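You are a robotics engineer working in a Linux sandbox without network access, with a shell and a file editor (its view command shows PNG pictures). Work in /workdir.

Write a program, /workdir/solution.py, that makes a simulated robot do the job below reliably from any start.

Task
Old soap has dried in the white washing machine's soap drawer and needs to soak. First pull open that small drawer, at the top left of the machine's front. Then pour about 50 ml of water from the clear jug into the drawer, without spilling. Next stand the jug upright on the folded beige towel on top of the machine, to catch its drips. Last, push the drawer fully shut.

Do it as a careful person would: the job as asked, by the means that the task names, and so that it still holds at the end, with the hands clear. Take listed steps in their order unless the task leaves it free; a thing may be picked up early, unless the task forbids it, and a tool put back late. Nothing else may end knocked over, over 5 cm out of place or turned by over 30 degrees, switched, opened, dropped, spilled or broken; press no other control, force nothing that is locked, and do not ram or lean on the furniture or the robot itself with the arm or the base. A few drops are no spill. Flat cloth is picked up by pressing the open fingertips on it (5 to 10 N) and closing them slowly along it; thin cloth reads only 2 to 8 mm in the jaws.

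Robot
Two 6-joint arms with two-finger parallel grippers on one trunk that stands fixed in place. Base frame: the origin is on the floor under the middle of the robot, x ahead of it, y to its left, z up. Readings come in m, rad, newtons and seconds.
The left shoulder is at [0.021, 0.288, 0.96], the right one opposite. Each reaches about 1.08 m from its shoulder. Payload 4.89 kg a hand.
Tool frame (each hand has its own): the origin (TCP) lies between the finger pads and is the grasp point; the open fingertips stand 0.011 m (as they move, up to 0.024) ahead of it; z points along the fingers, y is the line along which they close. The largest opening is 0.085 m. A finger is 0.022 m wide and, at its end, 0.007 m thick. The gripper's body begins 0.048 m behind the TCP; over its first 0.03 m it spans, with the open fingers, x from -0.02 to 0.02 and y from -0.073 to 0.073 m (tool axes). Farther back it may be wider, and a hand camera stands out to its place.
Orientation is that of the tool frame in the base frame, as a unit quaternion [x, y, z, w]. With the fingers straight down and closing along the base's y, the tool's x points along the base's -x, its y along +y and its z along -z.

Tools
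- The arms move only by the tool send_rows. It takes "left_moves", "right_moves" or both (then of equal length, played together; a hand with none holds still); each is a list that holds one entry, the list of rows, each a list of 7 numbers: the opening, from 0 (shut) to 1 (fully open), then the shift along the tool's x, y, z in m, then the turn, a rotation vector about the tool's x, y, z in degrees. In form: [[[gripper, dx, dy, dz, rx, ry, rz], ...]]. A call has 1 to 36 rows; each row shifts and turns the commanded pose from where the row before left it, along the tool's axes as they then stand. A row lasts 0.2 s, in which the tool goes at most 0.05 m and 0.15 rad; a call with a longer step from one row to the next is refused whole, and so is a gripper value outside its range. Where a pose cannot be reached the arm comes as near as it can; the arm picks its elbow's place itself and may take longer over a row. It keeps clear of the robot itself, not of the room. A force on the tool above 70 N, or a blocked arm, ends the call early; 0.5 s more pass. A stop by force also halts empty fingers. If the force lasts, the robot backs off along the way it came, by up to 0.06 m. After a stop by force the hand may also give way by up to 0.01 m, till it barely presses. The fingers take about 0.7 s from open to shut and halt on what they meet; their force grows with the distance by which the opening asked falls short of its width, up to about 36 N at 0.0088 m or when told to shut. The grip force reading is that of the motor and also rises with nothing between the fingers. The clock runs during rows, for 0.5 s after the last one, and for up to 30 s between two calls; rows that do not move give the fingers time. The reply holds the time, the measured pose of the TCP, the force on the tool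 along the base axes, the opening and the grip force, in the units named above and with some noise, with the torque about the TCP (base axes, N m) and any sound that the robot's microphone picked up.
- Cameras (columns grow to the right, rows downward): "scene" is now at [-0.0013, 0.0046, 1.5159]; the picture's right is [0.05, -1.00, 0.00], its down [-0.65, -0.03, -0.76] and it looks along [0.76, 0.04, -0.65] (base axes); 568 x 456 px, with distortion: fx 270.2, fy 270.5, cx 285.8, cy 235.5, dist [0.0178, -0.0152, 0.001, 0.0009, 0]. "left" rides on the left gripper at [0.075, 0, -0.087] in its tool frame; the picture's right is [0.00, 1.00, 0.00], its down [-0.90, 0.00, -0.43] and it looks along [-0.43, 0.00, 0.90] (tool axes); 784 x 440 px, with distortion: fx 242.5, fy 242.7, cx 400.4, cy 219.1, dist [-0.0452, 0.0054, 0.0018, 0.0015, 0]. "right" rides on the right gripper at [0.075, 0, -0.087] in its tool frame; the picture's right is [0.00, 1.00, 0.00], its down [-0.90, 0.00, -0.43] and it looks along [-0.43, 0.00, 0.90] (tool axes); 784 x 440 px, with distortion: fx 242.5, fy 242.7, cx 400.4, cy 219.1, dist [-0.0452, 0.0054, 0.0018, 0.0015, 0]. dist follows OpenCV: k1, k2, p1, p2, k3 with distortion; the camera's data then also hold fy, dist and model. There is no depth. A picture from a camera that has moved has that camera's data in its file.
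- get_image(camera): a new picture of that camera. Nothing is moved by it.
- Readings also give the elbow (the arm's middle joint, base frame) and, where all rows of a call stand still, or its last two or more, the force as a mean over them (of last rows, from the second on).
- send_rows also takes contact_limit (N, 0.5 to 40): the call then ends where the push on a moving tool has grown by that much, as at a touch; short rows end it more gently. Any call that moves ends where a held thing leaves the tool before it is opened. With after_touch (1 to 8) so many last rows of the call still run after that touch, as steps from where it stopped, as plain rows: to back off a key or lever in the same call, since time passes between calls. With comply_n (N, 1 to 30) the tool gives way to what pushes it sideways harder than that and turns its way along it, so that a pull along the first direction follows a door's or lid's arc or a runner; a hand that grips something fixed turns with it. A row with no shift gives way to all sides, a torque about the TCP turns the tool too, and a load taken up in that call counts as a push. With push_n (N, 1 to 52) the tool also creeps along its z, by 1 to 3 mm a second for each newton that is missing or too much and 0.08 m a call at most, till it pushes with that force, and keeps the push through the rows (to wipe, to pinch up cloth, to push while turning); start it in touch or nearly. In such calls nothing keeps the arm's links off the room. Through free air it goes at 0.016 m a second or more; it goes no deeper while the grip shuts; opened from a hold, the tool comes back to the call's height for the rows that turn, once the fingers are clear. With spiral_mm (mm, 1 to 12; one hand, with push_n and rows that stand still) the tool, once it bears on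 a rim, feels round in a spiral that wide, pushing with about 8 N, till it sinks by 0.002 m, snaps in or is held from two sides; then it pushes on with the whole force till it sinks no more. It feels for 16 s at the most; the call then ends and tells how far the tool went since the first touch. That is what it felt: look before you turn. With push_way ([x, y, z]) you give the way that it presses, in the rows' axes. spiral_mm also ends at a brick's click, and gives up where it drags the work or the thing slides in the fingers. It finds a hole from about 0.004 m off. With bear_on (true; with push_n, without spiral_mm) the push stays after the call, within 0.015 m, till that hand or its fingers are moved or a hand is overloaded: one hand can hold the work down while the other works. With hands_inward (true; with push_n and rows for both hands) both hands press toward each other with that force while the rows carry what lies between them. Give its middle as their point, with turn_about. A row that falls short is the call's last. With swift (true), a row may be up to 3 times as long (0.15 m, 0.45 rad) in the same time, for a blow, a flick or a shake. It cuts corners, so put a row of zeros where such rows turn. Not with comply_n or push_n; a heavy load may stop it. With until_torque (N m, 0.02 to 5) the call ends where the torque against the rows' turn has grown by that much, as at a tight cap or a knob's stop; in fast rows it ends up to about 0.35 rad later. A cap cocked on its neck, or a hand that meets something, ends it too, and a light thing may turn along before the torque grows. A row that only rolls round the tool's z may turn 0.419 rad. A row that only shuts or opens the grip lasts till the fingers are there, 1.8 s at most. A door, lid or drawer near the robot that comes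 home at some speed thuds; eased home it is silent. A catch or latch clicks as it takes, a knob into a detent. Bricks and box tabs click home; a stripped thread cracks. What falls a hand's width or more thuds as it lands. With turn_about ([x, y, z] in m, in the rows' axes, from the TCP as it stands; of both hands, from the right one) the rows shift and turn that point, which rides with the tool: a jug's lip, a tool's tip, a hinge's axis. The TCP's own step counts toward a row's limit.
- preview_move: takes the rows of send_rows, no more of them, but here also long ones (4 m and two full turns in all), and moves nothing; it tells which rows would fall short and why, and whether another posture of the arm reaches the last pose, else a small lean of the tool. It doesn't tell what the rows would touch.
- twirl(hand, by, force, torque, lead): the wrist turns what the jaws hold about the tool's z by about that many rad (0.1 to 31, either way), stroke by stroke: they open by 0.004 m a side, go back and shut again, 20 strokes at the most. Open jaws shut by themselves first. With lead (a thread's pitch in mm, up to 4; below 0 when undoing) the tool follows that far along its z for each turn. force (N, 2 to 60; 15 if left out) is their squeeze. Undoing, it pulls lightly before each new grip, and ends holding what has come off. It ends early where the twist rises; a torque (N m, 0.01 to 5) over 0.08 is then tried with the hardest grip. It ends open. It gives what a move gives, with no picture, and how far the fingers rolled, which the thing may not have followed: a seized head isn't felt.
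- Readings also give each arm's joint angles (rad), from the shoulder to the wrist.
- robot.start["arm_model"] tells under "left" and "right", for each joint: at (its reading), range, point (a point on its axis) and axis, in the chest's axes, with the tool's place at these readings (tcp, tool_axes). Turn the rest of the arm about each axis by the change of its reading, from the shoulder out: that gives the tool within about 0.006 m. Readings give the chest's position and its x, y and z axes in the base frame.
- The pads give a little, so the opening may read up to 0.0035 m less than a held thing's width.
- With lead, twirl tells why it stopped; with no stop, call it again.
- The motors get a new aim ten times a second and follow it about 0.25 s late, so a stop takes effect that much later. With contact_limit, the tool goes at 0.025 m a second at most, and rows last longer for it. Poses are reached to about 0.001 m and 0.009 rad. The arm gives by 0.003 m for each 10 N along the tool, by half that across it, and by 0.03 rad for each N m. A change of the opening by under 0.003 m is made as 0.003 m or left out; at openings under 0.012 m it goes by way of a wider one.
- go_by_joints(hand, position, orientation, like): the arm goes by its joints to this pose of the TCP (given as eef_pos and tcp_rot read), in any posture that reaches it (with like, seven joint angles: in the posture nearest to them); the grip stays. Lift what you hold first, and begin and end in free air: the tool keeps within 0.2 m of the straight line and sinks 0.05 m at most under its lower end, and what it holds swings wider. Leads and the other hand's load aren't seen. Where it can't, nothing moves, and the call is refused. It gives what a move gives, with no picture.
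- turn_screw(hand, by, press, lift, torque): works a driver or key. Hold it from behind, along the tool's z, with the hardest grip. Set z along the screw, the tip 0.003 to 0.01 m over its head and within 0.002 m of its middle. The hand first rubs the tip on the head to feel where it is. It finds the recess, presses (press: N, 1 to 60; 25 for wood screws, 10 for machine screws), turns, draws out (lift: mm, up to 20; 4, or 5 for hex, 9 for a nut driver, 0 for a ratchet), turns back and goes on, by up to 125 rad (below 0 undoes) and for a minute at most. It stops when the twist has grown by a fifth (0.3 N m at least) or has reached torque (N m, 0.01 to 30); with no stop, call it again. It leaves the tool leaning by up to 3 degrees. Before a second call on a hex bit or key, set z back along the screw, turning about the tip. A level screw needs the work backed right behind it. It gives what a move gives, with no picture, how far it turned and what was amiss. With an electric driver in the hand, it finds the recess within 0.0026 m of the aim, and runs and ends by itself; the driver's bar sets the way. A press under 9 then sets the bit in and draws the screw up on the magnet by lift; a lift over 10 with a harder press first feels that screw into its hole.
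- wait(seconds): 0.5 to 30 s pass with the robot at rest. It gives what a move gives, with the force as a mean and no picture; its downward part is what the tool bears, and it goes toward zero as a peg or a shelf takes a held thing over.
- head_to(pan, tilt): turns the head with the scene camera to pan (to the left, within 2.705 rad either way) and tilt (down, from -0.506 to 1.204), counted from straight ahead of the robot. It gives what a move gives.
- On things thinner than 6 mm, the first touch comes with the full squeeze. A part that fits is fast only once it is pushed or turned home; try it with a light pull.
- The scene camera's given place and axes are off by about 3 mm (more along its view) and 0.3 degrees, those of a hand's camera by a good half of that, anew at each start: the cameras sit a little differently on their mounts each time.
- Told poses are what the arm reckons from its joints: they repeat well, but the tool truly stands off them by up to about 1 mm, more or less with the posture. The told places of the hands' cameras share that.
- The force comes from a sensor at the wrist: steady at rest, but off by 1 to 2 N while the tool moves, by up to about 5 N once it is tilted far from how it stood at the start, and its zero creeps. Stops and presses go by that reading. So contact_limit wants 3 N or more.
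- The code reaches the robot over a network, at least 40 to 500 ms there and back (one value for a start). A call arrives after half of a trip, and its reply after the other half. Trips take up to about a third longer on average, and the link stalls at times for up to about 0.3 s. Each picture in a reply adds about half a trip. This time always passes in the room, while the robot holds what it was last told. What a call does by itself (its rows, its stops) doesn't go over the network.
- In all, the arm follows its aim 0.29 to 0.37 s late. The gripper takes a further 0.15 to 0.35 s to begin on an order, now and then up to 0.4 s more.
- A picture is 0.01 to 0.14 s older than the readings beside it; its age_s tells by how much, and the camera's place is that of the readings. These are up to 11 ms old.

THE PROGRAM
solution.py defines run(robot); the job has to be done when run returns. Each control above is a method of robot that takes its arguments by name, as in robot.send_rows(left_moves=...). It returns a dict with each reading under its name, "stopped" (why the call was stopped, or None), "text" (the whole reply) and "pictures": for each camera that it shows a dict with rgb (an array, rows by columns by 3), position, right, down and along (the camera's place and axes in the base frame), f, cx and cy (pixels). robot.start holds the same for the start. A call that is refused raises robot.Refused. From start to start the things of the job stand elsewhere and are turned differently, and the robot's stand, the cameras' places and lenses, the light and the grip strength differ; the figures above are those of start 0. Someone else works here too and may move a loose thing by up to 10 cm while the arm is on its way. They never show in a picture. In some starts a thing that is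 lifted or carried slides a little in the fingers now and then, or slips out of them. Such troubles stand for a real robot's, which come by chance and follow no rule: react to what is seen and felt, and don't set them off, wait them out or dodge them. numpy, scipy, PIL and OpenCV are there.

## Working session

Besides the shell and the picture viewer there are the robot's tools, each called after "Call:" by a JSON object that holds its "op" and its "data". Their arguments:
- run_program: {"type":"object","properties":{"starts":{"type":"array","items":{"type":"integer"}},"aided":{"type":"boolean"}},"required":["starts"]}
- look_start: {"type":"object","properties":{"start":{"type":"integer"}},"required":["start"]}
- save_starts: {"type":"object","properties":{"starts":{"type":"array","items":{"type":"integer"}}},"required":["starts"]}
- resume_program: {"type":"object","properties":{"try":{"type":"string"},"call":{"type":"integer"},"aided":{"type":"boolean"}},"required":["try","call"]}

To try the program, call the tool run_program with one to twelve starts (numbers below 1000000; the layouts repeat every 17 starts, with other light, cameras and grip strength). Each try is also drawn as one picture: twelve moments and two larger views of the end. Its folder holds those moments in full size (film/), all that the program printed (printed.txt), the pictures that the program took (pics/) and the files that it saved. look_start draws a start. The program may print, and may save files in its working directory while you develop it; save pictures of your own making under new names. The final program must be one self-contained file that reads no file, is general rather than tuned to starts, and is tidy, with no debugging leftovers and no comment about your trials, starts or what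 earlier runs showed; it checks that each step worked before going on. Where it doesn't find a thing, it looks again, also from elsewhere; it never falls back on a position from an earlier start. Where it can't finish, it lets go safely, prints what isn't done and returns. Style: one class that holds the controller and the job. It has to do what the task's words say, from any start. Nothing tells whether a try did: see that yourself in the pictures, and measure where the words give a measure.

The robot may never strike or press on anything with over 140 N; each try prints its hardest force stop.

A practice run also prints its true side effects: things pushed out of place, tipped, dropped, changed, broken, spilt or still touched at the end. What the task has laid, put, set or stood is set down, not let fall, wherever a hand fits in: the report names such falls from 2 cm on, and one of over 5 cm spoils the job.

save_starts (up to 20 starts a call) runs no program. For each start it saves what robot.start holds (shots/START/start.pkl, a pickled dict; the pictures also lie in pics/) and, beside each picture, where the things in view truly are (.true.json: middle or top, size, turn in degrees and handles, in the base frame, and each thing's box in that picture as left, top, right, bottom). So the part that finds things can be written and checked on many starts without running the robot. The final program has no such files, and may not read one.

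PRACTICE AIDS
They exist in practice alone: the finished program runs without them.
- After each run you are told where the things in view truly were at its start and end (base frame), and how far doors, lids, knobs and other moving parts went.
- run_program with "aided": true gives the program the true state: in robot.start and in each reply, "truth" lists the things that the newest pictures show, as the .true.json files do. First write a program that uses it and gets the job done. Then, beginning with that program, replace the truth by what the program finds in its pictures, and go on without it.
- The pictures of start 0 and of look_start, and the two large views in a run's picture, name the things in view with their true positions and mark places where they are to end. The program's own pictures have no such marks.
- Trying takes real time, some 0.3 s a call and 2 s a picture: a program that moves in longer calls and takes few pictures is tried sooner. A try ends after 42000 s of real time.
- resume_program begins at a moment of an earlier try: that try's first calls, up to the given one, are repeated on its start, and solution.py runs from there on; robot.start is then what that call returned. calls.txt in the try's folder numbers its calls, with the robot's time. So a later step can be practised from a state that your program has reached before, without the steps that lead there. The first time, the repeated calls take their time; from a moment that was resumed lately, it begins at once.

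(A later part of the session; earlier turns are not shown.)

```bash
cd /workdir/dev && ls -la && wc -l p*.py && cat p0_head.py p1_arm.py
```

```text
total 220
drwxr-xr-x 2 agent agent  4096 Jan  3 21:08 .
drwxr-xr-x 7 agent agent  4096 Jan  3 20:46 ..
-rw-r--r-- 1 agent agent  3261 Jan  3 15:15 base.py
-rw-r--r-- 1 agent agent  2340 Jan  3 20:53 cam.py
-rw-r--r-- 1 agent agent  1738 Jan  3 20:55 data.py
-rw-r--r-- 1 agent agent   662 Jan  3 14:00 e1.py
-rw-r--r-- 1 agent agent   789 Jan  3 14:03 e2.py
-rw-r--r-- 1 agent agent  1056 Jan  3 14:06 e3.py
-rw-r--r-- 1 agent agent  1337 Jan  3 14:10 e4.py
-rw-r--r-- 1 agent agent  2087 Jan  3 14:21 e5.py
-rw-r--r-- 1 agent agent  3235 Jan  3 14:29 e6.py
-rw-r--r-- 1 agent agent   660 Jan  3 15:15 e7.py
-rw-r--r-- 1 agent agent  2301 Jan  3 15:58 fake.py
-rw-r--r-- 1 agent agent  1495 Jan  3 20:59 h1.py
-rw-r--r-- 1 agent agent  1049 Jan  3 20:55 j1.py
-rw-r--r-- 1 agent agent   740 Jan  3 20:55 j2.py
-rw-r--r-- 1 agent agent   400 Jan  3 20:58 j3.py
-rw-r--r-- 1 agent agent   771 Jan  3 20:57 j4.py
-rw-r--r-- 1 agent agent  1420 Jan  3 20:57 j5.py
-rw-r--r-- 1 agent agent  2725 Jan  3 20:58 j6.py
-rw-r--r-- 1 agent agent   657 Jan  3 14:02 k0.py
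-rw-r--r-- 1 agent agent  1619 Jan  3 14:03 kin.py
-rw-r--r-- 1 agent agent  1288 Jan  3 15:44 lay.py
-rw-r--r-- 1 agent agent  1305 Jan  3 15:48 m1.py
-rw-r--r-- 1 agent agent  1028 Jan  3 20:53 m2.py
-rw-r--r-- 1 agent agent   483 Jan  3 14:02 mont.py
-rw-r--r-- 1 agent agent   533 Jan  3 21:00 off.py
-rw-r--r-- 1 agent agent  3129 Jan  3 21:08 p0_head.py
-rw-r--r-- 1 agent agent 11668 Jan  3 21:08 p1_arm.py
-rw-r--r-- 1 agent agent  5763 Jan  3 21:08 p2_plan.py
-rw-r--r-- 1 agent agent 17853 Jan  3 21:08 p3_see.py
-rw-r--r-- 1 agent agent   953 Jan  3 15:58 p4_tmp.py
-rw-r--r-- 1 agent agent 17038 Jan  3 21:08 p5_job.py
-rw-r--r-- 1 agent agent   813 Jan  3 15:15 pour0.py
-rw-r--r-- 1 agent agent   272 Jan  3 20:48 show.py
-rw-r--r-- 1 agent agent   965 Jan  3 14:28 t.py
-rw-r--r-- 1 agent agent  1868 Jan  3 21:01 t1.py
-rw-r--r-- 1 agent agent   622 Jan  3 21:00 t2.py
-rw-r--r-- 1 agent agent   999 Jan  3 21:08 t3.py
-rw-r--r-- 1 agent agent  1279 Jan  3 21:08 t4.py
-rw-r--r-- 1 agent agent  1740 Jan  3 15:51 t_plan.py
-rw-r--r-- 1 agent agent   955 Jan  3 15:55 t_plan2.py
-rw-r--r-- 1 agent agent  1745 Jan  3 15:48 vis.py
-rw-r--r-- 1 agent agent  3259 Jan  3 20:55 w_data.py
  105 p0_head.py
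  193 p1_arm.py
  101 p2_plan.py
  298 p3_see.py
   20 p4_tmp.py
  404 p5_job.py
   16 pour0.py
 1137 total
"""Open the soap drawer, pour 50 ml into it, stand the jug on the towel and shut the drawer.

Poses are 4x4 matrices, often stacked. The machine's frame lies on the floor under the grip of the
shut drawer, x into the machine and y to the left. The jug's lies in its foot, x toward the handle.
"""
from itertools import product

import cv2
import numpy as np
from scipy.spatial.transform import Rotation, Slerp

X, Y, Z = np.eye(3)
SIDE = {"left": 1, "right": -1}
JOINT_LOW = np.array([-2.967, -1.658, 0.25, -1.152, 0.2, -3.054])
JOINT_HIGH = np.array([2.967, 1.955, 2.862, 4.765, 2.94, 3.054])
HAND_CAMERA = np.array([0.075, 0.0, -0.087])

TOP = 0.85
TOWEL_TOP, TOWEL_PRESSED = 0.905, 0.894
DRAWER_OUT = 0.18
LIFT = 0.018
DOSE = 50.0
EXCESS = 2.0
SHUT_DEPTH = 0.003
JUG_HEIGHT, FOOT_RADIUS, RIM_RADIUS = 0.16, 0.0503, 0.0552
FLARE = (RIM_RADIUS - FOOT_RADIUS) / JUG_HEIGHT
WALL, FLOOR = 0.003, 0.004


def shift(*offset):
    offset = np.stack(np.broadcast_arrays(*offset), -1) if len(offset) == 3 else np.asarray(offset[0])
    pose = np.tile(np.eye(4), offset.shape[:-1] + (1, 1))
    pose[..., :3, 3] = offset
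    return pose


def turn(axis, angle):
    pose = np.tile(np.eye(4), np.shape(angle) + (1, 1))
    first, second = (axis + 1) % 3, (axis + 2) % 3
    pose[..., first, first] = pose[..., second, second] = np.cos(angle)
    pose[..., second, first] = np.sin(angle)
    pose[..., first, second] = -np.sin(angle)
    return pose


def apply(pose, points):
    return np.asarray(points) @ np.swapaxes(pose[..., :3, :3], -1, -2) + pose[..., None, :3, 3]


def heading(pose):
    return np.arctan2(pose[..., 1, 0], pose[..., 0, 0])


def wrapped(angle):
    return (angle + np.pi) % (2 * np.pi) - np.pi


def pointing(pitch, bearing=0.0):
    """Tool turned to point pitch degrees below the level, with its camera underneath."""
    return turn(2, np.radians(bearing)) @ turn(1, np.radians(90 + np.asarray(pitch)))


def polar(radius, angle, height):
    return np.stack(np.broadcast_arrays(radius * np.cos(angle), radius * np.sin(angle), height), -1)


def ring(radius, height, count):
    return polar(radius, np.linspace(0, 2 * np.pi, count + 1), height)


def radius_at(height):
    return FOOT_RADIUS + FLARE * height


def outline(corners, step):
    legs = [np.linspace(a, b, max(1, round(norm(np.subtract(a, b)) / step)), endpoint=False)
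            for a, b in zip(corners, corners[1:])]
    return np.vstack(legs + [corners[-1]])


def planar(places):
    return shift(places[..., 0], places[..., 1], 0) @ turn(2, places[..., 2])


def grid(*ranges):
    return np.array(list(product(*ranges)), float)


inv = np.linalg.inv
norm = np.linalg.norm


class SoapDrawerJob:
    def __init__(self, robot):
        self.robot = robot
        self.state = robot.start
        self.aim = {hand: self.measured(hand) for hand in SIDE}
        self.grip = {hand: 1.0 for hand in SIDE}
        self.random = np.random.default_rng(0)
        self.machine = self.jug = self.towel = self.bottle = None
        self.opening = 0.0
        self.felt = False
        self.holder = self.hold = None
        self.empty_weight = 0.0

    # ---- Arm model and clearances ----

    @staticmethod
    def links(hand, joints):
        """Poses along the arm, from the shoulder to the tool."""
        side, q = SIDE[hand], np.moveaxis(joints, -1, 0)
        mount = np.array([[-1, 0, 0, 0], [0, 0, -side, 0], [0, -side, 0, 0], [0, 0, 0, 1]])
        chain = [shift(0.06, 0.42 * side, 0.96) @ turn(2, -side * q[0]) @ shift(0, -0.138 * side, 0)]
        for link in (turn(1, q[1]) @ shift(0, 0, 0.425), shift(0, 0.131 * side, 0),
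                     turn(1, q[2]) @ shift(0, 0, 0.392), shift(0, -0.127 * side, 0),
                     turn(1, -q[3]) @ shift(0.1, 0, 0),
                     turn(0, side * q[4]) @ turn(1, q[5]) @ mount @ shift(0, 0, 0.242)):
            chain.append(chain[-1] @ link)
        return chain

    @staticmethod
    def joints(hand, pose):
        """Joint angles in the arm's working posture; out of reach the elbow comes out straight."""
        side = SIDE[hand]
        wrist = pose[..., :3, 3] - 0.242 * pose[..., :3, 2] - [0.06, 0.42 * side, 0.96]
        reach = np.sqrt(np.maximum(wrist[..., 0] ** 2 + wrist[..., 1] ** 2 - 0.134 ** 2, 0))
        swing = np.arctan2(wrist[..., 1], wrist[..., 0]) + np.arctan2(0.134 * side, reach)
        mount = np.array([[-1, 0, 0], [0, 0, -side], [0, -side, 0]])
        rest = side * (turn(2, -swing) @ pose)[..., :3, :3] @ mount
        pitch = np.arctan2(rest[..., 0, 1], rest[..., 2, 1])
        out, up = reach - 0.1 * np.cos(pitch), wrist[..., 2] + 0.1 * np.sin(pitch)
        elbow = np.arccos(np.clip((out ** 2 + up ** 2 - 0.425 ** 2 - 0.392 ** 2) / (2 * 0.425 * 0.392), -1, 1))
        shoulder = np.arctan2(out, up) - np.arctan2(0.392 * np.sin(elbow), 0.425 + 0.392 * np.cos(elbow))
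        return np.stack([-side * swing, shoulder, elbow, wrapped(shoulder + elbow - pitch - 1.8) + 1.8,
                         np.arccos(np.clip(side * rest[..., 1, 1], -1, 1)),
                         np.arctan2(rest[..., 1, 0], -rest[..., 1, 2])], -1)

    def balls(self, hand, pose, grip):
        """Centres and radii of balls that cover the hand and the arm."""
        finger = 0.043 * grip + 0.004
        parts = np.array([[0, way * y, z, radius] for way in (1, -1) for y, z, radius in
                          ((finger, 0.008, 0.012), (finger + 0.004, -0.015, 0.015),
                           (finger + 0.012, -0.04, 0.018), (finger / 2 + 0.028, -0.07, 0.022))]
                         + [[0.075, 0, -0.097, 0.03], [0.04, 0, -0.11, 0.03]]
                         + [[0, 0, -back, 0.045] for back in (0.1, 0.14, 0.18)])
        chain = [link[..., :3, 3] for link in self.links(hand, self.joints(hand, pose))]
        arm = [chain[i] + (chain[i + 1] - chain[i]) * part for i in (0, 2) for part in np.linspace(0, 1, 7)]
        arm = np.stack(arm + chain[4:6], -2)
        return (np.concatenate([apply(pose, parts[:, :3]), arm], -2),
                np.concatenate([parts[:, 3], np.full(arm.shape[-2], 0.065)]))

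    @staticmethod
    def jug_points():
        wall = [ring(np.interp(z, [0, JUG_HEIGHT], [FOOT_RADIUS, RIM_RADIUS]), z, 12)[1:]
                for z in np.linspace(0, JUG_HEIGHT, 9)]
        return np.vstack(wall + [grid([0.098], [-0.015, 0.015], np.linspace(0.035, 0.147, 6))])

    def obstacles(self, skip):
        """Boxes (pose, low corner, high corner, rounding) of what the arms must keep clear of."""
        drawer = self.machine @ shift(-self.opening, 0, 0)
        boxes = [("machine", self.machine, (0.02, -0.49, 0), (0.6, 0.11, TOP), 0),
                 ("door", self.machine, (-0.06, -0.45, 0), (0.1, 0.06, 0.68), 0),
                 ("dial", self.machine, (-0.008, -0.21, 0.75), (0.1, -0.16, 0.8), 0),
                 ("dryer", self.machine, (-0.02, -1.2, 0), (0.6, -0.5, 0.86), 0),
                 ("basket", self.machine, (0.12, -1.2, 0), (0.6, -0.59, 1.13), 0.06),
                 ("wall", self.machine, (0.6, -2, 0), (1, 2, 2), 0),
                 ("rack", self.machine, (0, 0.42, 0), (0.6, 1.2, 1.2), 0),
                 ("fridge", self.machine, (-0.7, 0.53, 0), (0, 1.2, 1.17), 0),
                 ("drawer", drawer, (0.03, -0.09, 0.73), (0.22, 0.082, 0.814), 0),
                 ("drawer", drawer, (0.021, -0.105, 0.73), (0.041, 0.105, 0.823), 0),
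                 ("drawer", drawer, (0, -0.06, 0.741), (0.03, 0.06, 0.765), 0),
                 ("bottle", self.bottle, (-0.016, -0.053, -1), (0.016, 0.053, 0.23), 0.03),
                 ("bottle", self.bottle, (0, 0, -1), (0, 0, 0.285), 0.035),
                 ("towel", self.towel, (-0.1, -0.07, -1), (0.1, 0.07, TOWEL_TOP - TOP), 0.02),
                 ("jug", self.jug, (0, 0, -1), (0, 0, JUG_HEIGHT), RIM_RADIUS),
                 ("jug", self.jug, (0, 0, -1), (0.085, 0, 0.147), 0.013)]
        return [box[1:] for box in boxes if box[0] not in skip and box[1] is not None]

    def distance(self, points, skip=()):
        """Distance of each point from the nearest obstacle, below zero inside one."""
        nearest = np.inf
        for pose, low, high, rounding in self.obstacles(skip):
            local = apply(inv(pose), points)
            over = np.maximum(low - local, local - high)
            aside = np.hypot(*np.moveaxis(np.maximum(over[..., :2], 0), -1, 0))
            aside += np.minimum(np.maximum(over[..., 0], over[..., 1]), 0) - rounding
            above = over[..., 2]
            nearest = np.minimum(nearest, np.hypot(np.maximum(aside, 0), np.maximum(above, 0))
                                 + np.minimum(np.maximum(aside, above), 0))
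        return nearest

    def leeway(self, hand, pose, hold=None, skip=(), grip=None):
        """Room to spare at each tool pose, in m; a tenth of a joint's spare angle counts as well."""
        grip = (self.grip[hand] if hold is None else 0.45) if grip is None else grip
        skip = skip if hold is None else (*skip, "jug")
        other = "left" if hand == "right" else "right"
        joints = self.joints(hand, pose)
        centres, radii = self.balls(hand, pose, grip)
        others = self.balls(other, self.aim[other], self.grip[other])[0]
        spare = [0.1 * np.minimum(joints - JOINT_LOW, JOINT_HIGH - joints).min(-1),
                 centres[..., -1, 0] - 0.22,
                 norm(centres[..., None, :] - others[8:], axis=-1).min((-1, -2)) - 0.16,
                 (self.distance(centres, skip) - radii).min(-1)]
        if hold is not None:
            spare.append(self.distance(apply(pose @ inv(hold), self.jug_points()), skip).min(-1))
        return np.min(spare, 0)

    # ---- Moving ----

    def measured(self, hand):
        pose = shift(self.state[hand + "_eef_pos"])
        pose[:3, :3] = Rotation.from_quat(self.state[hand + "_tcp_rot"]).as_matrix()
        return pose

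    @staticmethod
    def paced(poses, stride=0.04, spin=0.13, eased=False):
        """Poses, one for each row, along the straight legs between the given ones."""
        poses = np.array(poses)
        turns = Rotation.from_matrix(poses[:, :3, :3])
        effort = np.maximum(norm(np.diff(poses[:, :3, 3], axis=0), axis=1) / stride,
                            (turns[:-1].inv() * turns[1:]).magnitude() / spin)
        marks = np.concatenate([[0], np.cumsum(effort + 1e-6)])
        part = np.linspace(0, 1, int(np.ceil(marks[-1] * (1.5 if eased else 1))) + 1)[1:]
        at = np.minimum(part * part * (3 - 2 * part) if eased else part, 1) * marks[-1]
        rows = shift(*[np.interp(at, marks, poses[:, axis, 3]) for axis in range(3)])
        rows[:, :3, :3] = Slerp(marks, turns)(at).as_matrix()
        return rows

    def play(self, hand, poses, **options):
        """Sends one row for each pose. Tells whether a touch, or the jug slipping, ended the move."""
        for first in range(0, len(poses), 36):
            part = np.array([self.aim[hand], *poses[first:first + 36]])
            steps = inv(part[:-1]) @ part[1:]
            rows = np.column_stack([np.full(len(steps), self.grip[hand]), steps[:, :3, 3],
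                                    Rotation.from_matrix(steps[:, :3, :3]).as_rotvec(degrees=True)])
            self.state = self.robot.send_rows(**{hand + "_moves": [rows.tolist()]}, **options)
            stopped, reached = self.state["stopped"], self.measured(hand)
            miss = inv(reached) @ part[-1]
            short = norm(miss[:3, 3]) > 0.015 or Rotation.from_matrix(miss[:3, :3]).magnitude() > 0.08
            self.aim[hand] = reached if stopped or short else part[-1]
            if stopped and ("contact_limit" in options or self.holder):
                return True
            if stopped or short:
                raise RuntimeError(f"the {hand} arm stopped short ({stopped or 'out of reach'})")
        return False

    def slide(self, hand, *goals, stride=0.04, spin=0.13, eased=False, **options):
        return self.play(hand, self.paced([self.aim[hand], *goals], stride, spin, eased), **options)

    def set_grip(self, hand, opening):
        self.grip[hand] = opening
        self.play(hand, [self.aim[hand]] * 5)

    def route(self, hand, goal):
        """A clear way for the empty hand, straight in the joints or by up to two places between."""
        ends = np.array([self.aim[hand], goal])
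        wanted = np.minimum(self.leeway(hand, ends) - 0.004, 0.025)
        start, end = self.joints(hand, ends)
        for attempt in range(300):
            stops = [start, end]
            if attempt:
                spread = min(0.25, 0.03 + 0.004 * attempt)
                stops[1:1] = [self.joints(hand, shift(self.random.normal([-spread / 4, 0, spread], spread / 2))
                                          @ self.links(hand, start + (end - start) * part)[-1])
                              for part in np.sort(self.random.random(1 + attempt % 2))]
            legs = [np.linspace(a, b, 2 + int(np.abs(b - a).max() / 0.04)) for a, b in zip(stops, stops[1:])]
            poses = self.links(hand, np.vstack(legs))[-1]
            from_ends = norm(poses[:, None, :3, 3] - ends[:, :3, 3], axis=-1)
            if np.all(self.leeway(hand, poses) >= np.minimum(0.025, (wanted + 0.1 * from_ends).min(1))):
                return [*poses[1:-1], goal]
        raise RuntimeError(f"the {hand} arm has no clear way")

    def travel(self, hand, goal):
        self.slide(hand, *self.route(hand, goal))

    @staticmethod
    def rest_pose(hand):
        return shift(0.36, 0.55 * SIDE[hand], 1.28) @ pointing(90)

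    def carry_route(self, hand, hold, start, goal):
        """Tool poses that take the upright jug from start to goal clear of everything, or None."""
        wanted = min(0.013, self.leeway(hand, np.array([start, goal]) @ hold, hold).min() - 0.003)
        short_turn = wrapped(heading(goal) - heading(start))
        front = apply(self.machine, [[0.06, -0.08, 0]])[0]
        for spin, height, detour, span in product((short_turn, short_turn - np.copysign(2 * np.pi, short_turn)),
                                                  (0, TOWEL_TOP + LIFT, TOWEL_TOP + 0.07), (0, 1),
                                                  ((0, 1), (0.5, 1), (0, 0.5))):
            part = np.linspace(0, 1, 41)
            ends = np.array([start[:3, 3], goal[:3, 3]])
            middle = front if detour else ends.mean(0)
            across = shift(*[np.interp(part, [0, 0.5, 1], [ends[0, i], middle[i], ends[1, i]]) for i in (0, 1)],
                           max(height, *ends[:, 2]))
            across = across @ turn(2, heading(start) + spin * np.interp(part, span, [0, 1]))
            poses = np.array([start, *across, goal]) @ hold
            if self.leeway(hand, self.paced(poses, 0.015, 0.07), hold).min() >= wanted:
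                return poses
        return None
```

```bash
cd /workdir/dev && cat p2_plan.py
```

```text
    # ---- Planning the jug's way ----

    @staticmethod
    def pinch(angle, side, lean):
        """Tool pose in the jug's frame that pinches the wall under the rim, angle degrees off the handle."""
        return (turn(2, np.radians(angle)) @ shift(0.053, 0, np.interp(lean, [24, 34], [0.137, 0.144])) @ turn(1, FLARE)
                @ turn(2, -side * np.pi / 2) @ pointing(90 - lean))

    def pouring(self, hold, swing, tilt):
        """Poses of the jug tilted by these degrees, its lip low over the drawer's wide compartment."""
        lip = shift(-0.057, np.interp(tilt, [0, 30, 48], [-0.06, 0.008, 0.035]),
                    np.interp(tilt, [0, 20, 30, 40, 50, 56, 60, 65, 70, 80],
                              [1.03, 0.992, 0.958, 0.906, 0.868, 0.857, 0.851, 0.845, 0.84, 0.834]))
        return (self.machine @ lip @ turn(2, np.radians(90 + swing)) @ turn(1, -np.radians(tilt))
                @ shift(RIM_RADIUS, 0, -JUG_HEIGHT) @ turn(2, -np.arctan2(hold[1, 3], hold[0, 3])))

    def best_swing(self, hold):
        """The pouring direction, in degrees off square to the drawer, and the leeway it leaves."""
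        swings = np.array([0, -10, 10, -20, 20])
        tilts = np.array([0, 15, 30, 40, 50, 60, 68, 76])
        poses = np.array([self.pouring(hold, swing, tilts) for swing in swings]) @ hold
        room = np.minimum(self.leeway("right", poses, hold, ("drawer",)).min(1),
                          0.012 + self.leeway("right", poses, hold).min(1))
        best = np.argmax(np.minimum(room, 0.018) - 1e-4 * np.abs(swings))
        return swings[best], room[best]

    def landings(self, hand, hold, start, spots):
        """Upright poses of the jug just over these spots that the hand reaches, the handiest first."""
        turns = np.radians(np.arange(-180, 180, 15))
        poses = (shift(spots)[:, None] @ turn(2, heading(start) + turns)).reshape(-1, 4, 4)
        tools = shift(0, 0, LIFT) @ poses @ hold
        room = np.minimum(self.leeway(hand, tools, hold),
                          self.leeway(hand, poses @ hold @ shift(0, 0, -0.07), skip=("jug",), grip=0.45))
        merit = np.minimum(room, 0.02) - 0.002 * np.tile(np.abs(turns), len(spots))
        merit -= 0.1 * norm(poses[:, :3, 3] - spots[0], axis=1)
        return [shift(0, 0, LIFT) @ poses[i] for i in np.argsort(-merit) if room[i] > 0.008]

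    def landing_route(self, hand, hold, start, spots):
        for goal in self.landings(hand, hold, start, spots)[:6]:
            poses = self.carry_route(hand, hold, start, goal)
            if poses is not None:
                return poses
        return None

    def towel_spots(self):
        return self.towel[:3, 3] + [[0, 0, TOWEL_TOP - TOP], [-0.012, -0.008, TOWEL_TOP - TOP]]

    def near_spots(self):
        """Free places at the front of the machine's top."""
        spots = apply(self.machine, grid([0.1, 0.14], [-0.06, -0.02, -0.1, 0.02, -0.15, -0.2], [TOP]))
        room = self.distance(spots + 0.03 * Z, ("machine", "drawer", "dial", "jug"))
        return spots[room > min(0.08, room.max() - 0.01)]

    def pinches(self, hand, widest):
        """Pinches on the standing jug that this hand reaches, the handiest first."""
        angles = [way * angle for way in (1, -1) for angle in range(40, widest + 1, 10)]
        choices = grid(angles, [1, -1], [4, 14, 24] if widest < 180 else [4, 14, 24, 34])
        holds = self.pinch(*choices.T)
        stages = np.array([self.jug @ holds, self.jug @ holds @ shift(0, 0, -0.07), shift(0, 0, 0.03) @ self.jug @ holds])
        room = self.leeway(hand, stages, skip=("jug",), grip=0.45).min(0)
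        facing = heading(self.jug) + np.radians(choices[:, 0]) - heading(self.machine)
        merit = (np.minimum(room, 0.035) - 4e-4 * np.abs(choices[:, 2] - 10) - 1e-4 * np.abs(np.abs(choices[:, 0]) - 65)
                 - 0.004 * np.abs(wrapped(facing - np.pi / 2)) + 0.004 * choices[:, 1])
        return [holds[i] for i in np.argsort(-merit) if room[i] > 0.008]

    def plan_pinch(self, to_pour):
        """A pinch with which the right hand can do the rest of the job, or None."""
        lifted = shift(0, 0, LIFT) @ self.jug
        for hold in self.pinches("right", 120 if to_pour else 180):
            start = lifted
            if to_pour:
                swing, room = self.best_swing(hold)
                start = self.pouring(hold, swing, 0)
                if room < 0.012 or self.carry_route("right", hold, lifted, start) is None:
                    continue
            if self.landing_route("right", hold, start, self.towel_spots()) is not None:
                return hold
        return None

    def plan_fetch(self):
        """A hand and a pinch that bring the jug to the front of the machine."""
        for hand in SIDE:
            for hold in self.pinches(hand, 180)[:12]:
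                if self.landing_route(hand, hold, shift(0, 0, LIFT) @ self.jug, self.near_spots()) is not None:
                    return hand, hold
        raise RuntimeError("neither hand reaches the jug")


    @staticmethod
    def volume(level, tilt=0.0):
        """Millilitres in the jug tilted by these degrees when the water reaches this high on its low side."""
        heights = np.linspace(FLOOR, level, 401)
        heights = (heights[1:] + heights[:-1]) / 2
        radii = radius_at(heights) - WALL
        depths = (level - heights) / np.tan(np.radians(tilt) + 1e-9) - FLARE * (level - heights)
        wetted = np.arccos(np.clip(1 - depths / radii, -1, 1))
        return 1e6 * (level - FLOOR) * np.mean(radii ** 2 * (wetted - np.sin(2 * wetted) / 2))

    def brimming_tilt(self, millilitres):
        tilts = np.arange(85, 19, -1)
        return np.interp(millilitres, [self.volume(JUG_HEIGHT, tilt) for tilt in tilts], tilts)
```

```bash
cd /workdir/dev && cat p3_see.py
```

```text
    # ---- Reading pictures ----

    def look(self, camera):
        return dict(self.robot.get_image(camera=camera)["pictures"][camera], camera=camera)

    @staticmethod
    def viewpoint(target, distance, slope, bearing):
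        """Tool pose whose camera looks down at the target by slope degrees, clear of the fingers."""
        return (shift(target) @ pointing(slope, bearing) @ shift(0, 0, -distance)
                @ turn(1, np.radians(7)) @ shift(-HAND_CAMERA))

    def look_at(self, hand, target, bearing):
        """A hand camera's picture of the target from about this bearing."""
        choices = grid([0.26, 0.32, 0.39, 0.47], [60, 50, 40], bearing + np.array([0, -15, 15]))
        poses = np.array([self.viewpoint(target, *choice) for choice in choices])
        clear = np.flatnonzero(self.leeway(hand, poses, grip=1.0) > 0.025)
        if not len(clear):
            return None
        self.grip[hand] = 1.0
        self.travel(hand, poses[clear[0]])
        return self.look(hand)


    @staticmethod
    def project(picture, points):
        """Pixels of the points, as complex numbers: column + i row."""
        local = (points - np.asarray(picture["position"])) @ np.transpose([picture[k] for k in ("right", "down", "along")])
        spot = (local[..., 0] + 1j * local[..., 1]) / np.maximum(local[..., 2], 1e-3)
        k1, k2, p1, p2, k3 = picture["dist"]
        square = np.minimum(spot.real ** 2 + spot.imag ** 2, 5)
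        spot = (spot * (1 + square * (k1 + square * (k2 + square * k3)) + 2 * (p2 * spot.real + p1 * spot.imag))
                + square * (p2 + 1j * p1))
        return picture["f"] * spot.real + picture["cx"] - 0.5 + 1j * (picture["fy"] * spot.imag + picture["cy"] - 0.5)

    @staticmethod
    def sample(image, pixels):
        flat = np.pad(pixels.ravel(), (0, -pixels.size % 1024)).astype(np.complex64)
        values = cv2.remap(image, flat.view(np.float32).reshape(-1, 1024, 2), None, cv2.INTER_LINEAR)
        return values.reshape(-1, *image.shape[2:])[:pixels.size].reshape(pixels.shape + image.shape[2:])

    @staticmethod
    def fingers(picture):
        """Where a hand camera's own dark fingers hide the view."""
        dark = (cv2.GaussianBlur(picture["rgb"].max(2), (0, 0), 1.5) < 45).astype(np.uint8)
        dark[:int(picture["cy"]) + 12] = 0
        return (cv2.dilate(dark, np.ones((7, 7), np.uint8)) > 0) & (picture["camera"] in SIDE)

    def slopes(self, picture, blur, mix=(0.6, 0.3, 0.1)):
        """The gradient of a mix of the colours, scaled so that faint and strong edges count alike."""
        light = np.log(picture["rgb"].astype(np.float32) + 12) @ np.float32(mix)
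        light = cv2.GaussianBlur(light, (0, 0), blur) - 0.8 * cv2.GaussianBlur(light, (0, 0), 4 * blur)
        slopes = np.dstack([cv2.Sobel(light, cv2.CV_32F, 1, 0), cv2.Sobel(light, cv2.CV_32F, 0, 1)]) * blur / 8
        slopes /= np.sqrt(cv2.GaussianBlur((slopes ** 2).sum(2), (0, 0), 3 * blur) + 0.004 ** 2)[..., None]
        slopes[self.fingers(picture)] = 0
        return slopes

    def grain(self, picture, blur):
        """The run of fine edges whichever side is brighter: their gradient with its angle doubled."""
        slopes = self.slopes(picture, 1.0).view(np.complex64)
        return cv2.GaussianBlur((slopes ** 2 / (np.abs(slopes) + 1e-6)).view(np.float32), (0, 0), blur)

    def traced(self, picture, field, path):
        pixels = self.project(picture, path)
        steps = np.diff(pixels)
        values = self.sample(field, pixels[..., 1:] - steps / 2).view(np.complex64)[..., 0]
        return values, steps / (np.abs(steps) + 1e-9)

    def across(self, picture, slopes, path):
        """For each step of the path, how clearly the picture is brighter on its left."""
        values, steps = self.traced(picture, slopes, path)
        return (values.conj() * steps).imag

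    def along(self, picture, grain, path):
        """For each step of the path, how clearly an edge runs along it."""
        values, steps = self.traced(picture, grain, path)
        return -(values.conj() * steps ** 2).real

    def climb(self, score, guess, spread, rounds=10, count=150):
        """The parameters near the guess with the highest score, by the cross-entropy method."""
        mean, cover = np.array(guess, float), np.diag(np.square(spread))
        for _ in range(rounds):
            tries = self.random.multivariate_normal(mean, cover, count)
            tries[0] = mean
            best = tries[np.argsort(-score(tries))[:count // 10]]
            cover = 0.2 * cover + 0.8 * (best - mean).T @ (best - mean) / len(best)
            mean = best.mean(0)
        return mean, score(mean[None])[0]

    def silhouette(self, picture, points):
        pixels = self.project(picture, points)
        corners = np.clip(np.stack([pixels.real, pixels.imag], -1), -3000, 3000)
        mask = np.zeros(picture["rgb"].shape[:2], np.uint8)
        return cv2.fillConvexPoly(mask, cv2.convexHull((corners * 8).astype(np.int32)), 1, shift=3)

    def tints(self, picture):
        """How much redder and bluer than the machine's top each pixel is, and whether an arm or the jug hides it."""
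        hidden = self.fingers(picture)
        if picture["camera"] == "scene":
            ball = np.vstack([np.roll(ring(0.9, 0, 8), axis, 1) for axis in range(3)])
            for hand in SIDE:
                for centre, radius in zip(*self.balls(hand, self.aim[hand], self.grip[hand])):
                    if np.dot(centre - picture["position"], picture["along"]) > 0.1:
                        hidden |= self.silhouette(picture, centre + radius * ball) > 0
        jug = self.held_jug() if self.holder else self.jug
        if jug is not None:
            for part in (self.jug_points()[:-12], grid([0.05, 0.1], [-0.008, 0.008], [0.04, 0.145])):
                hidden |= self.silhouette(picture, apply(jug, part)) > 0
        rgb = cv2.GaussianBlur(picture["rgb"].astype(np.float32), (0, 0), 1)
        tints = np.log((rgb[..., ::2] + 8) / (rgb[..., 1:2] + 8))
        glare = rgb.max(2) > 249
        top = self.silhouette(picture, apply(self.machine, grid([0.03, 0.56], [-0.48, 0.1], [TOP - 0.1, TOP]))) > 0
        tints -= np.median(tints[top & ~hidden & ~glare], 0)
        tints[glare & (tints[..., 1] > -0.05) | (rgb.max(2) < 35)] = 0
        return tints[..., 0], tints[..., 1], hidden

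    def cover(self, picture, signs, shape, poses):
        """For each pose, the evidence that the shape's silhouette covers, in square metres."""
        pixel = np.dot(poses[:, :3, 3].mean(0) - picture["position"], picture["along"]) / picture["f"]
        return pixel ** 2 * np.array([np.vdot(signs, self.silhouette(picture, points)) for points in apply(poses, shape)])

    def spot(self, picture, signs, shape):
        """The place on the machine's top where the inside of the shape shows the most evidence, or None."""
        poses = self.machine @ shift(grid(np.arange(0.06, 0.54, 0.01), np.arange(-0.52, 0.1, 0.01), [TOP]))
        inside = np.vstack([shape.mean(0) + (shape - shape.mean(0)) * part for part in (0.3, 0.6, 0.9)])
        scores = self.sample(signs, self.project(picture, apply(poses, inside))).mean(1)
        return poses[scores.argmax()] if scores.max() > 0.15 else None

    # ---- Seeing the machine, the towel and the bottle ----

    def machine_score(self, picture, blur):
        front, left, right, back, low = 0.0265, 0.109, -0.487, 0.575, 0.03
        paths = [outline([(front, left, TOP), (front, left, low), (front, right, low), (front, right, TOP),
                          (back, right, TOP), (back, left, TOP), (front, left, TOP), (front, right, TOP)], 0.04),
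                 outline([(0.021, -0.314, 0.816), (0.021, -0.462, 0.816), (0.021, -0.462, 0.786),
                          (0.021, -0.314, 0.786), (0.021, -0.314, 0.816)], 0.02)]
        slopes = self.slopes(picture, blur)
        return lambda places: np.hstack([self.across(picture, slopes, apply(planar(places), path))
                                         for path in paths]).mean(1)

    def find_machine(self):
        places = grid(np.arange(0.4, 0.95, 0.02), np.arange(-0.3, 0.45, 0.02), np.radians(np.arange(-21, 22, 3)))
        for pan, tilt in ((-0.08, 0.75), (0.2, 0.85), (-0.35, 0.85)):
            self.state = self.robot.head_to(pan=pan, tilt=tilt)
            picture = self.look("scene")
            guess = places[np.argmax(self.machine_score(picture, 3)(places))]
            place, score = self.climb(self.machine_score(picture, 1.5), guess, [0.012, 0.012, 0.03])
            if score > 1.0:
                self.machine = planar(place)
                return
        raise RuntimeError("the washing machine is not in sight")

    def refine_machine(self, picture):
        place = [*self.machine[:2, 3], heading(self.machine)]
        for blur, spread in ((3, 0.008), (1.2, 0.002)):
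            place, score = self.climb(self.machine_score(picture, blur), place, [spread, spread, 2 * spread])
        if score < 0.8:
            raise RuntimeError("the machine's front does not look as expected from close by")
        self.machine = planar(place)

    def seen_opening(self, picture):
        """How far the drawer stands out, by the bright top of its front; too little to show that counts as shut."""
        paths = [outline([(0.023, -0.105, 0.822), (0.041, -0.105, 0.822), (0.041, 0.105, 0.822),
                          (0.023, 0.105, 0.822), (0.023, 0.105, 0.735)], 0.005),
                 outline([(0.075, 0.082, 0.814), (0.047, 0.082, 0.814)], 0.005)]
        openings, slopes = np.arange(0.03, 0.205, 0.001), self.slopes(picture, 2)
        scores = np.hstack([self.across(picture, slopes, apply(self.machine @ shift(-openings, 0, 0), path))
                            for path in paths]).mean(1)
        return openings[scores.argmax()] if scores.max() > 0.7 else 0.0

    def locate(self, pictures, colour, shape, last, turns):
        """The pose of a thing of this colour and shape on the top, sought near its last one, or None."""
        evidence = [np.clip(colour(red, blue), hidden - 1.0, 1).astype(np.float32)
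                    for red, blue, hidden in map(self.tints, pictures)]
        guess = self.spot(pictures[0], evidence[0], shape) if last is None else last
        if guess is None:
            return None

        def score(places):
            return (sum(self.cover(picture, signs, shape, guess @ planar(places))
                        for picture, signs in zip(pictures, evidence)) - 0.02 * norm(places * [1, 1, 0.02], axis=1))

        fits = []
        for angles in turns:
            places = grid(*[np.linspace(-0.08, 0.08, 5)] * 2, np.radians(angles))
            fits.append(self.climb(score, places[np.argmax(score(places))], [0.02, 0.02, 0.03 * len(angles)], 7, 60))
        place, area = max(fits, key=lambda fit: fit[1])
        return guess @ planar(place) if area > 0.004 else None

    def see_bottle(self, pictures):
        shape = np.vstack([grid([-0.035, 0.035], [-0.075, 0.075], [0, 0.19]), grid([0], [-0.03, 0.03], [0.27])])
        seen = self.locate(pictures, lambda red, blue: np.maximum(10 * np.minimum(blue, 2 * red) - 1, -0.4),
                           shape, self.bottle, [[0]])
        self.bottle = self.bottle if seen is None else seen

    def see_towel(self, pictures):
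        shape = np.vstack([grid([-x, x], [-0.082, 0.082], [z])
                           for x, z in ((0.1, 0), (0.112, 0.02), (0.085, 0.045), (0.03, 0.054))])
        seen = self.locate(pictures, lambda red, blue: np.minimum(0.5 * red - blue - 0.065, blue + 0.26) / 0.03,
                           shape, self.towel, [range(-36, 37, 18), range(54, 127, 18)])
        self.towel = self.towel if seen is None else seen
        return seen is not None

    # ---- Seeing the jug ----

    def standing(self, poses):
        """The poses made upright and put on what lies under them, the towel or the machine's top."""
        local = np.abs((inv(self.towel) @ poses)[..., :2, 3])
        height = np.where(np.all(local < [0.11, 0.08], -1), TOWEL_PRESSED, TOP)
        return shift(poses[..., 0, 3], poses[..., 1, 3], height) @ turn(2, heading(poses))

    def glimpse_jug(self, picture):
        """Roughly where the jug stands, by the tint of its water, or None."""
        red, blue, hidden = self.tints(picture)
        signs = np.where(hidden, 0, np.clip(np.minimum(-red - 0.02, blue + 0.08) / 0.04, -1, 1)).astype(np.float32)
        return self.spot(picture, signs, np.vstack([ring(0.06, height, 8)[1:] for height in (0, 0.04, 0.08, 0.16)]))

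    @staticmethod
    def jug_outline(picture, poses):
        """Paths of the rim's two edges, the wall's outer and inner outlines and the near side of the foot."""
        eye = apply(inv(poses), [picture["position"]])[..., 0, :]
        facing = np.arctan2(eye[..., 1], eye[..., 0])[..., None]
        spread = np.arccos(np.minimum(radius_at(eye[..., 2]) / norm(eye[..., :2], axis=-1), 1))[..., None]
        paths = [polar(FOOT_RADIUS, facing + spread * np.linspace(-1, 1, 15), 0.002)]
        for inset, heights in ((0, np.linspace(0.01, JUG_HEIGHT, 19)), (WALL, np.linspace(0.08, JUG_HEIGHT, 10))):
            paths += [polar(radius_at(heights) - inset, facing + way * spread, heights) for way in (1, -1)]
            paths.append(ring(RIM_RADIUS - inset, JUG_HEIGHT, 44))
        return [apply(poses, path) for path in paths]

    @staticmethod
    def handle_outline(picture, poses):
        bends = np.array([[0.057, 0, 0.039], [0.0895, 0, 0.05], [0.093, 0, 0.134], [0.057, 0, 0.143]])
        paths = []
        for start, end, count in zip(bends, bends[1:], (6, 13, 6)):
            core = apply(poses, start + (end - start) * np.linspace(0.1, 0.9, count)[:, None])
            aside = np.cross(core - picture["position"], core[..., -1:, :] - core[..., :1, :])
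            paths += [core + radius * aside / norm(aside, axis=-1, keepdims=True) for radius in (0.0051, -0.0051)]
        return paths

    @staticmethod
    def water_line(poses, level):
        """Path along which water that stands this high on the jug's axis meets the wall."""
        angles, up = np.linspace(0, 2 * np.pi, 61), poses[..., 2, :3, None]
        rise = (up[..., 0, :] * np.cos(angles) + up[..., 1, :] * np.sin(angles)) / up[..., 2, :]
        heights = (np.asarray(level)[..., None] - (FOOT_RADIUS - WALL) * rise) / (1 + FLARE * rise)
        return apply(poses, polar(radius_at(heights) - WALL, angles, heights))

    def match(self, picture, grain, paths):
        return np.concatenate([self.along(picture, grain, path) for path in paths], -1).mean(-1)

    def fit_jug(self, picture, guess, reach):
        """The upright jug within reach of the guess that fits the picture best, and how well."""
        steps = np.arange(-reach, reach + 1e-3, 0.004)
        poses = self.standing(shift(grid(steps, steps, [0])) @ guess)
        scores = self.match(picture, self.grain(picture, 2.5), self.jug_outline(picture, poses))
        grains, fits = [self.grain(picture, blur) for blur in (1.5, 0.5)], []
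        for pose in poses[np.argsort(-scores)[:4]]:
            offset = np.zeros(3)
            for grain, spread in zip(grains, (0.003, 0.0007)):
                offset, score = self.climb(
                    lambda offsets: self.match(picture, grain, self.jug_outline(picture, shift(offsets) @ pose)),
                    offset, [spread] * 3, 7, 100)
            fits.append((shift(offset) @ pose, score))
        return max(fits, key=lambda fit: fit[1])

    def fit_handle(self, pictures, poses):
        """The bearing of the handle, from pictures and the jug's place in each."""
        turns = np.radians(np.arange(0, 360, 2))
        return turns[np.argmax(sum(
            self.match(picture, self.grain(picture, 1), self.handle_outline(picture, shift(pose[:3, 3]) @ turn(2, turns)))
            for picture, pose in zip(pictures, poses)))]

    def fit_hold(self, picture, upright=True):
        """The pose of the jug in the hand, how well it fits and, if it is upright, the level of its water."""
        pivot = turn(2, np.arctan2(self.hold[1, 3], self.hold[0, 3])) @ shift(0.053, 0, self.hold[2, 3])
        pinched, levels = self.held_jug() @ pivot, np.arange(0.035, 0.115, 0.0005)
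        grains = [self.grain(picture, blur) for blur in (2, 1.1, 0.5)]
        fine, broad = self.slopes(picture, 1.5), self.slopes(picture, 2.5) + self.slopes(picture, 2.5, (1.3, -0.8, -0.5))

        def posed(slides):
            return pinched @ turn(0, slides[..., 3]) @ turn(1, slides[..., 4]) @ shift(slides[..., :3]) @ inv(pivot)

        def score(slides, grain):
            poses = posed(slides)
            water = -self.across(picture, fine, self.water_line(poses, slides[:, 5])).mean(1) if upright else 0.6
            return 0.72 * self.match(picture, grain, self.jug_outline(picture, poses)) + 0.2 * water

        far = grid([0], [-0.003, 0, 0.003], np.arange(-0.03, 0.007, 0.003),
                   np.radians(np.arange(-12, 13, 2)), np.radians(np.arange(-8, 5, 2)), [0])
        far = far[np.argsort(-self.match(picture, grains[0], self.jug_outline(picture, posed(far))))[:4]]
        spread, fits = np.array([0.001, 0.0015, 0.0015, 0.015, 0.01, 0.002]), []
        for slide in [np.zeros(6), *far, *self.random.normal(0, 1.5 * spread, (6 if upright else 2, 6))]:
            slide[5] = levels[np.argmin(self.across(picture, broad, self.water_line(posed(slide), levels)).mean(1))]
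            for grain, part in zip(grains, (1, 0.4, 0.2)):
                slide, fit = self.climb(lambda slides: score(slides, grain), slide, part * spread, 6, 100)
            fits.append((slide, fit))
        slide, fit = self.climb(lambda slides: score(slides, grains[-1]), max(fits, key=lambda fit: fit[1])[0], 0.2 * spread, 15)
        return posed(slide), fit, slide[5]
```

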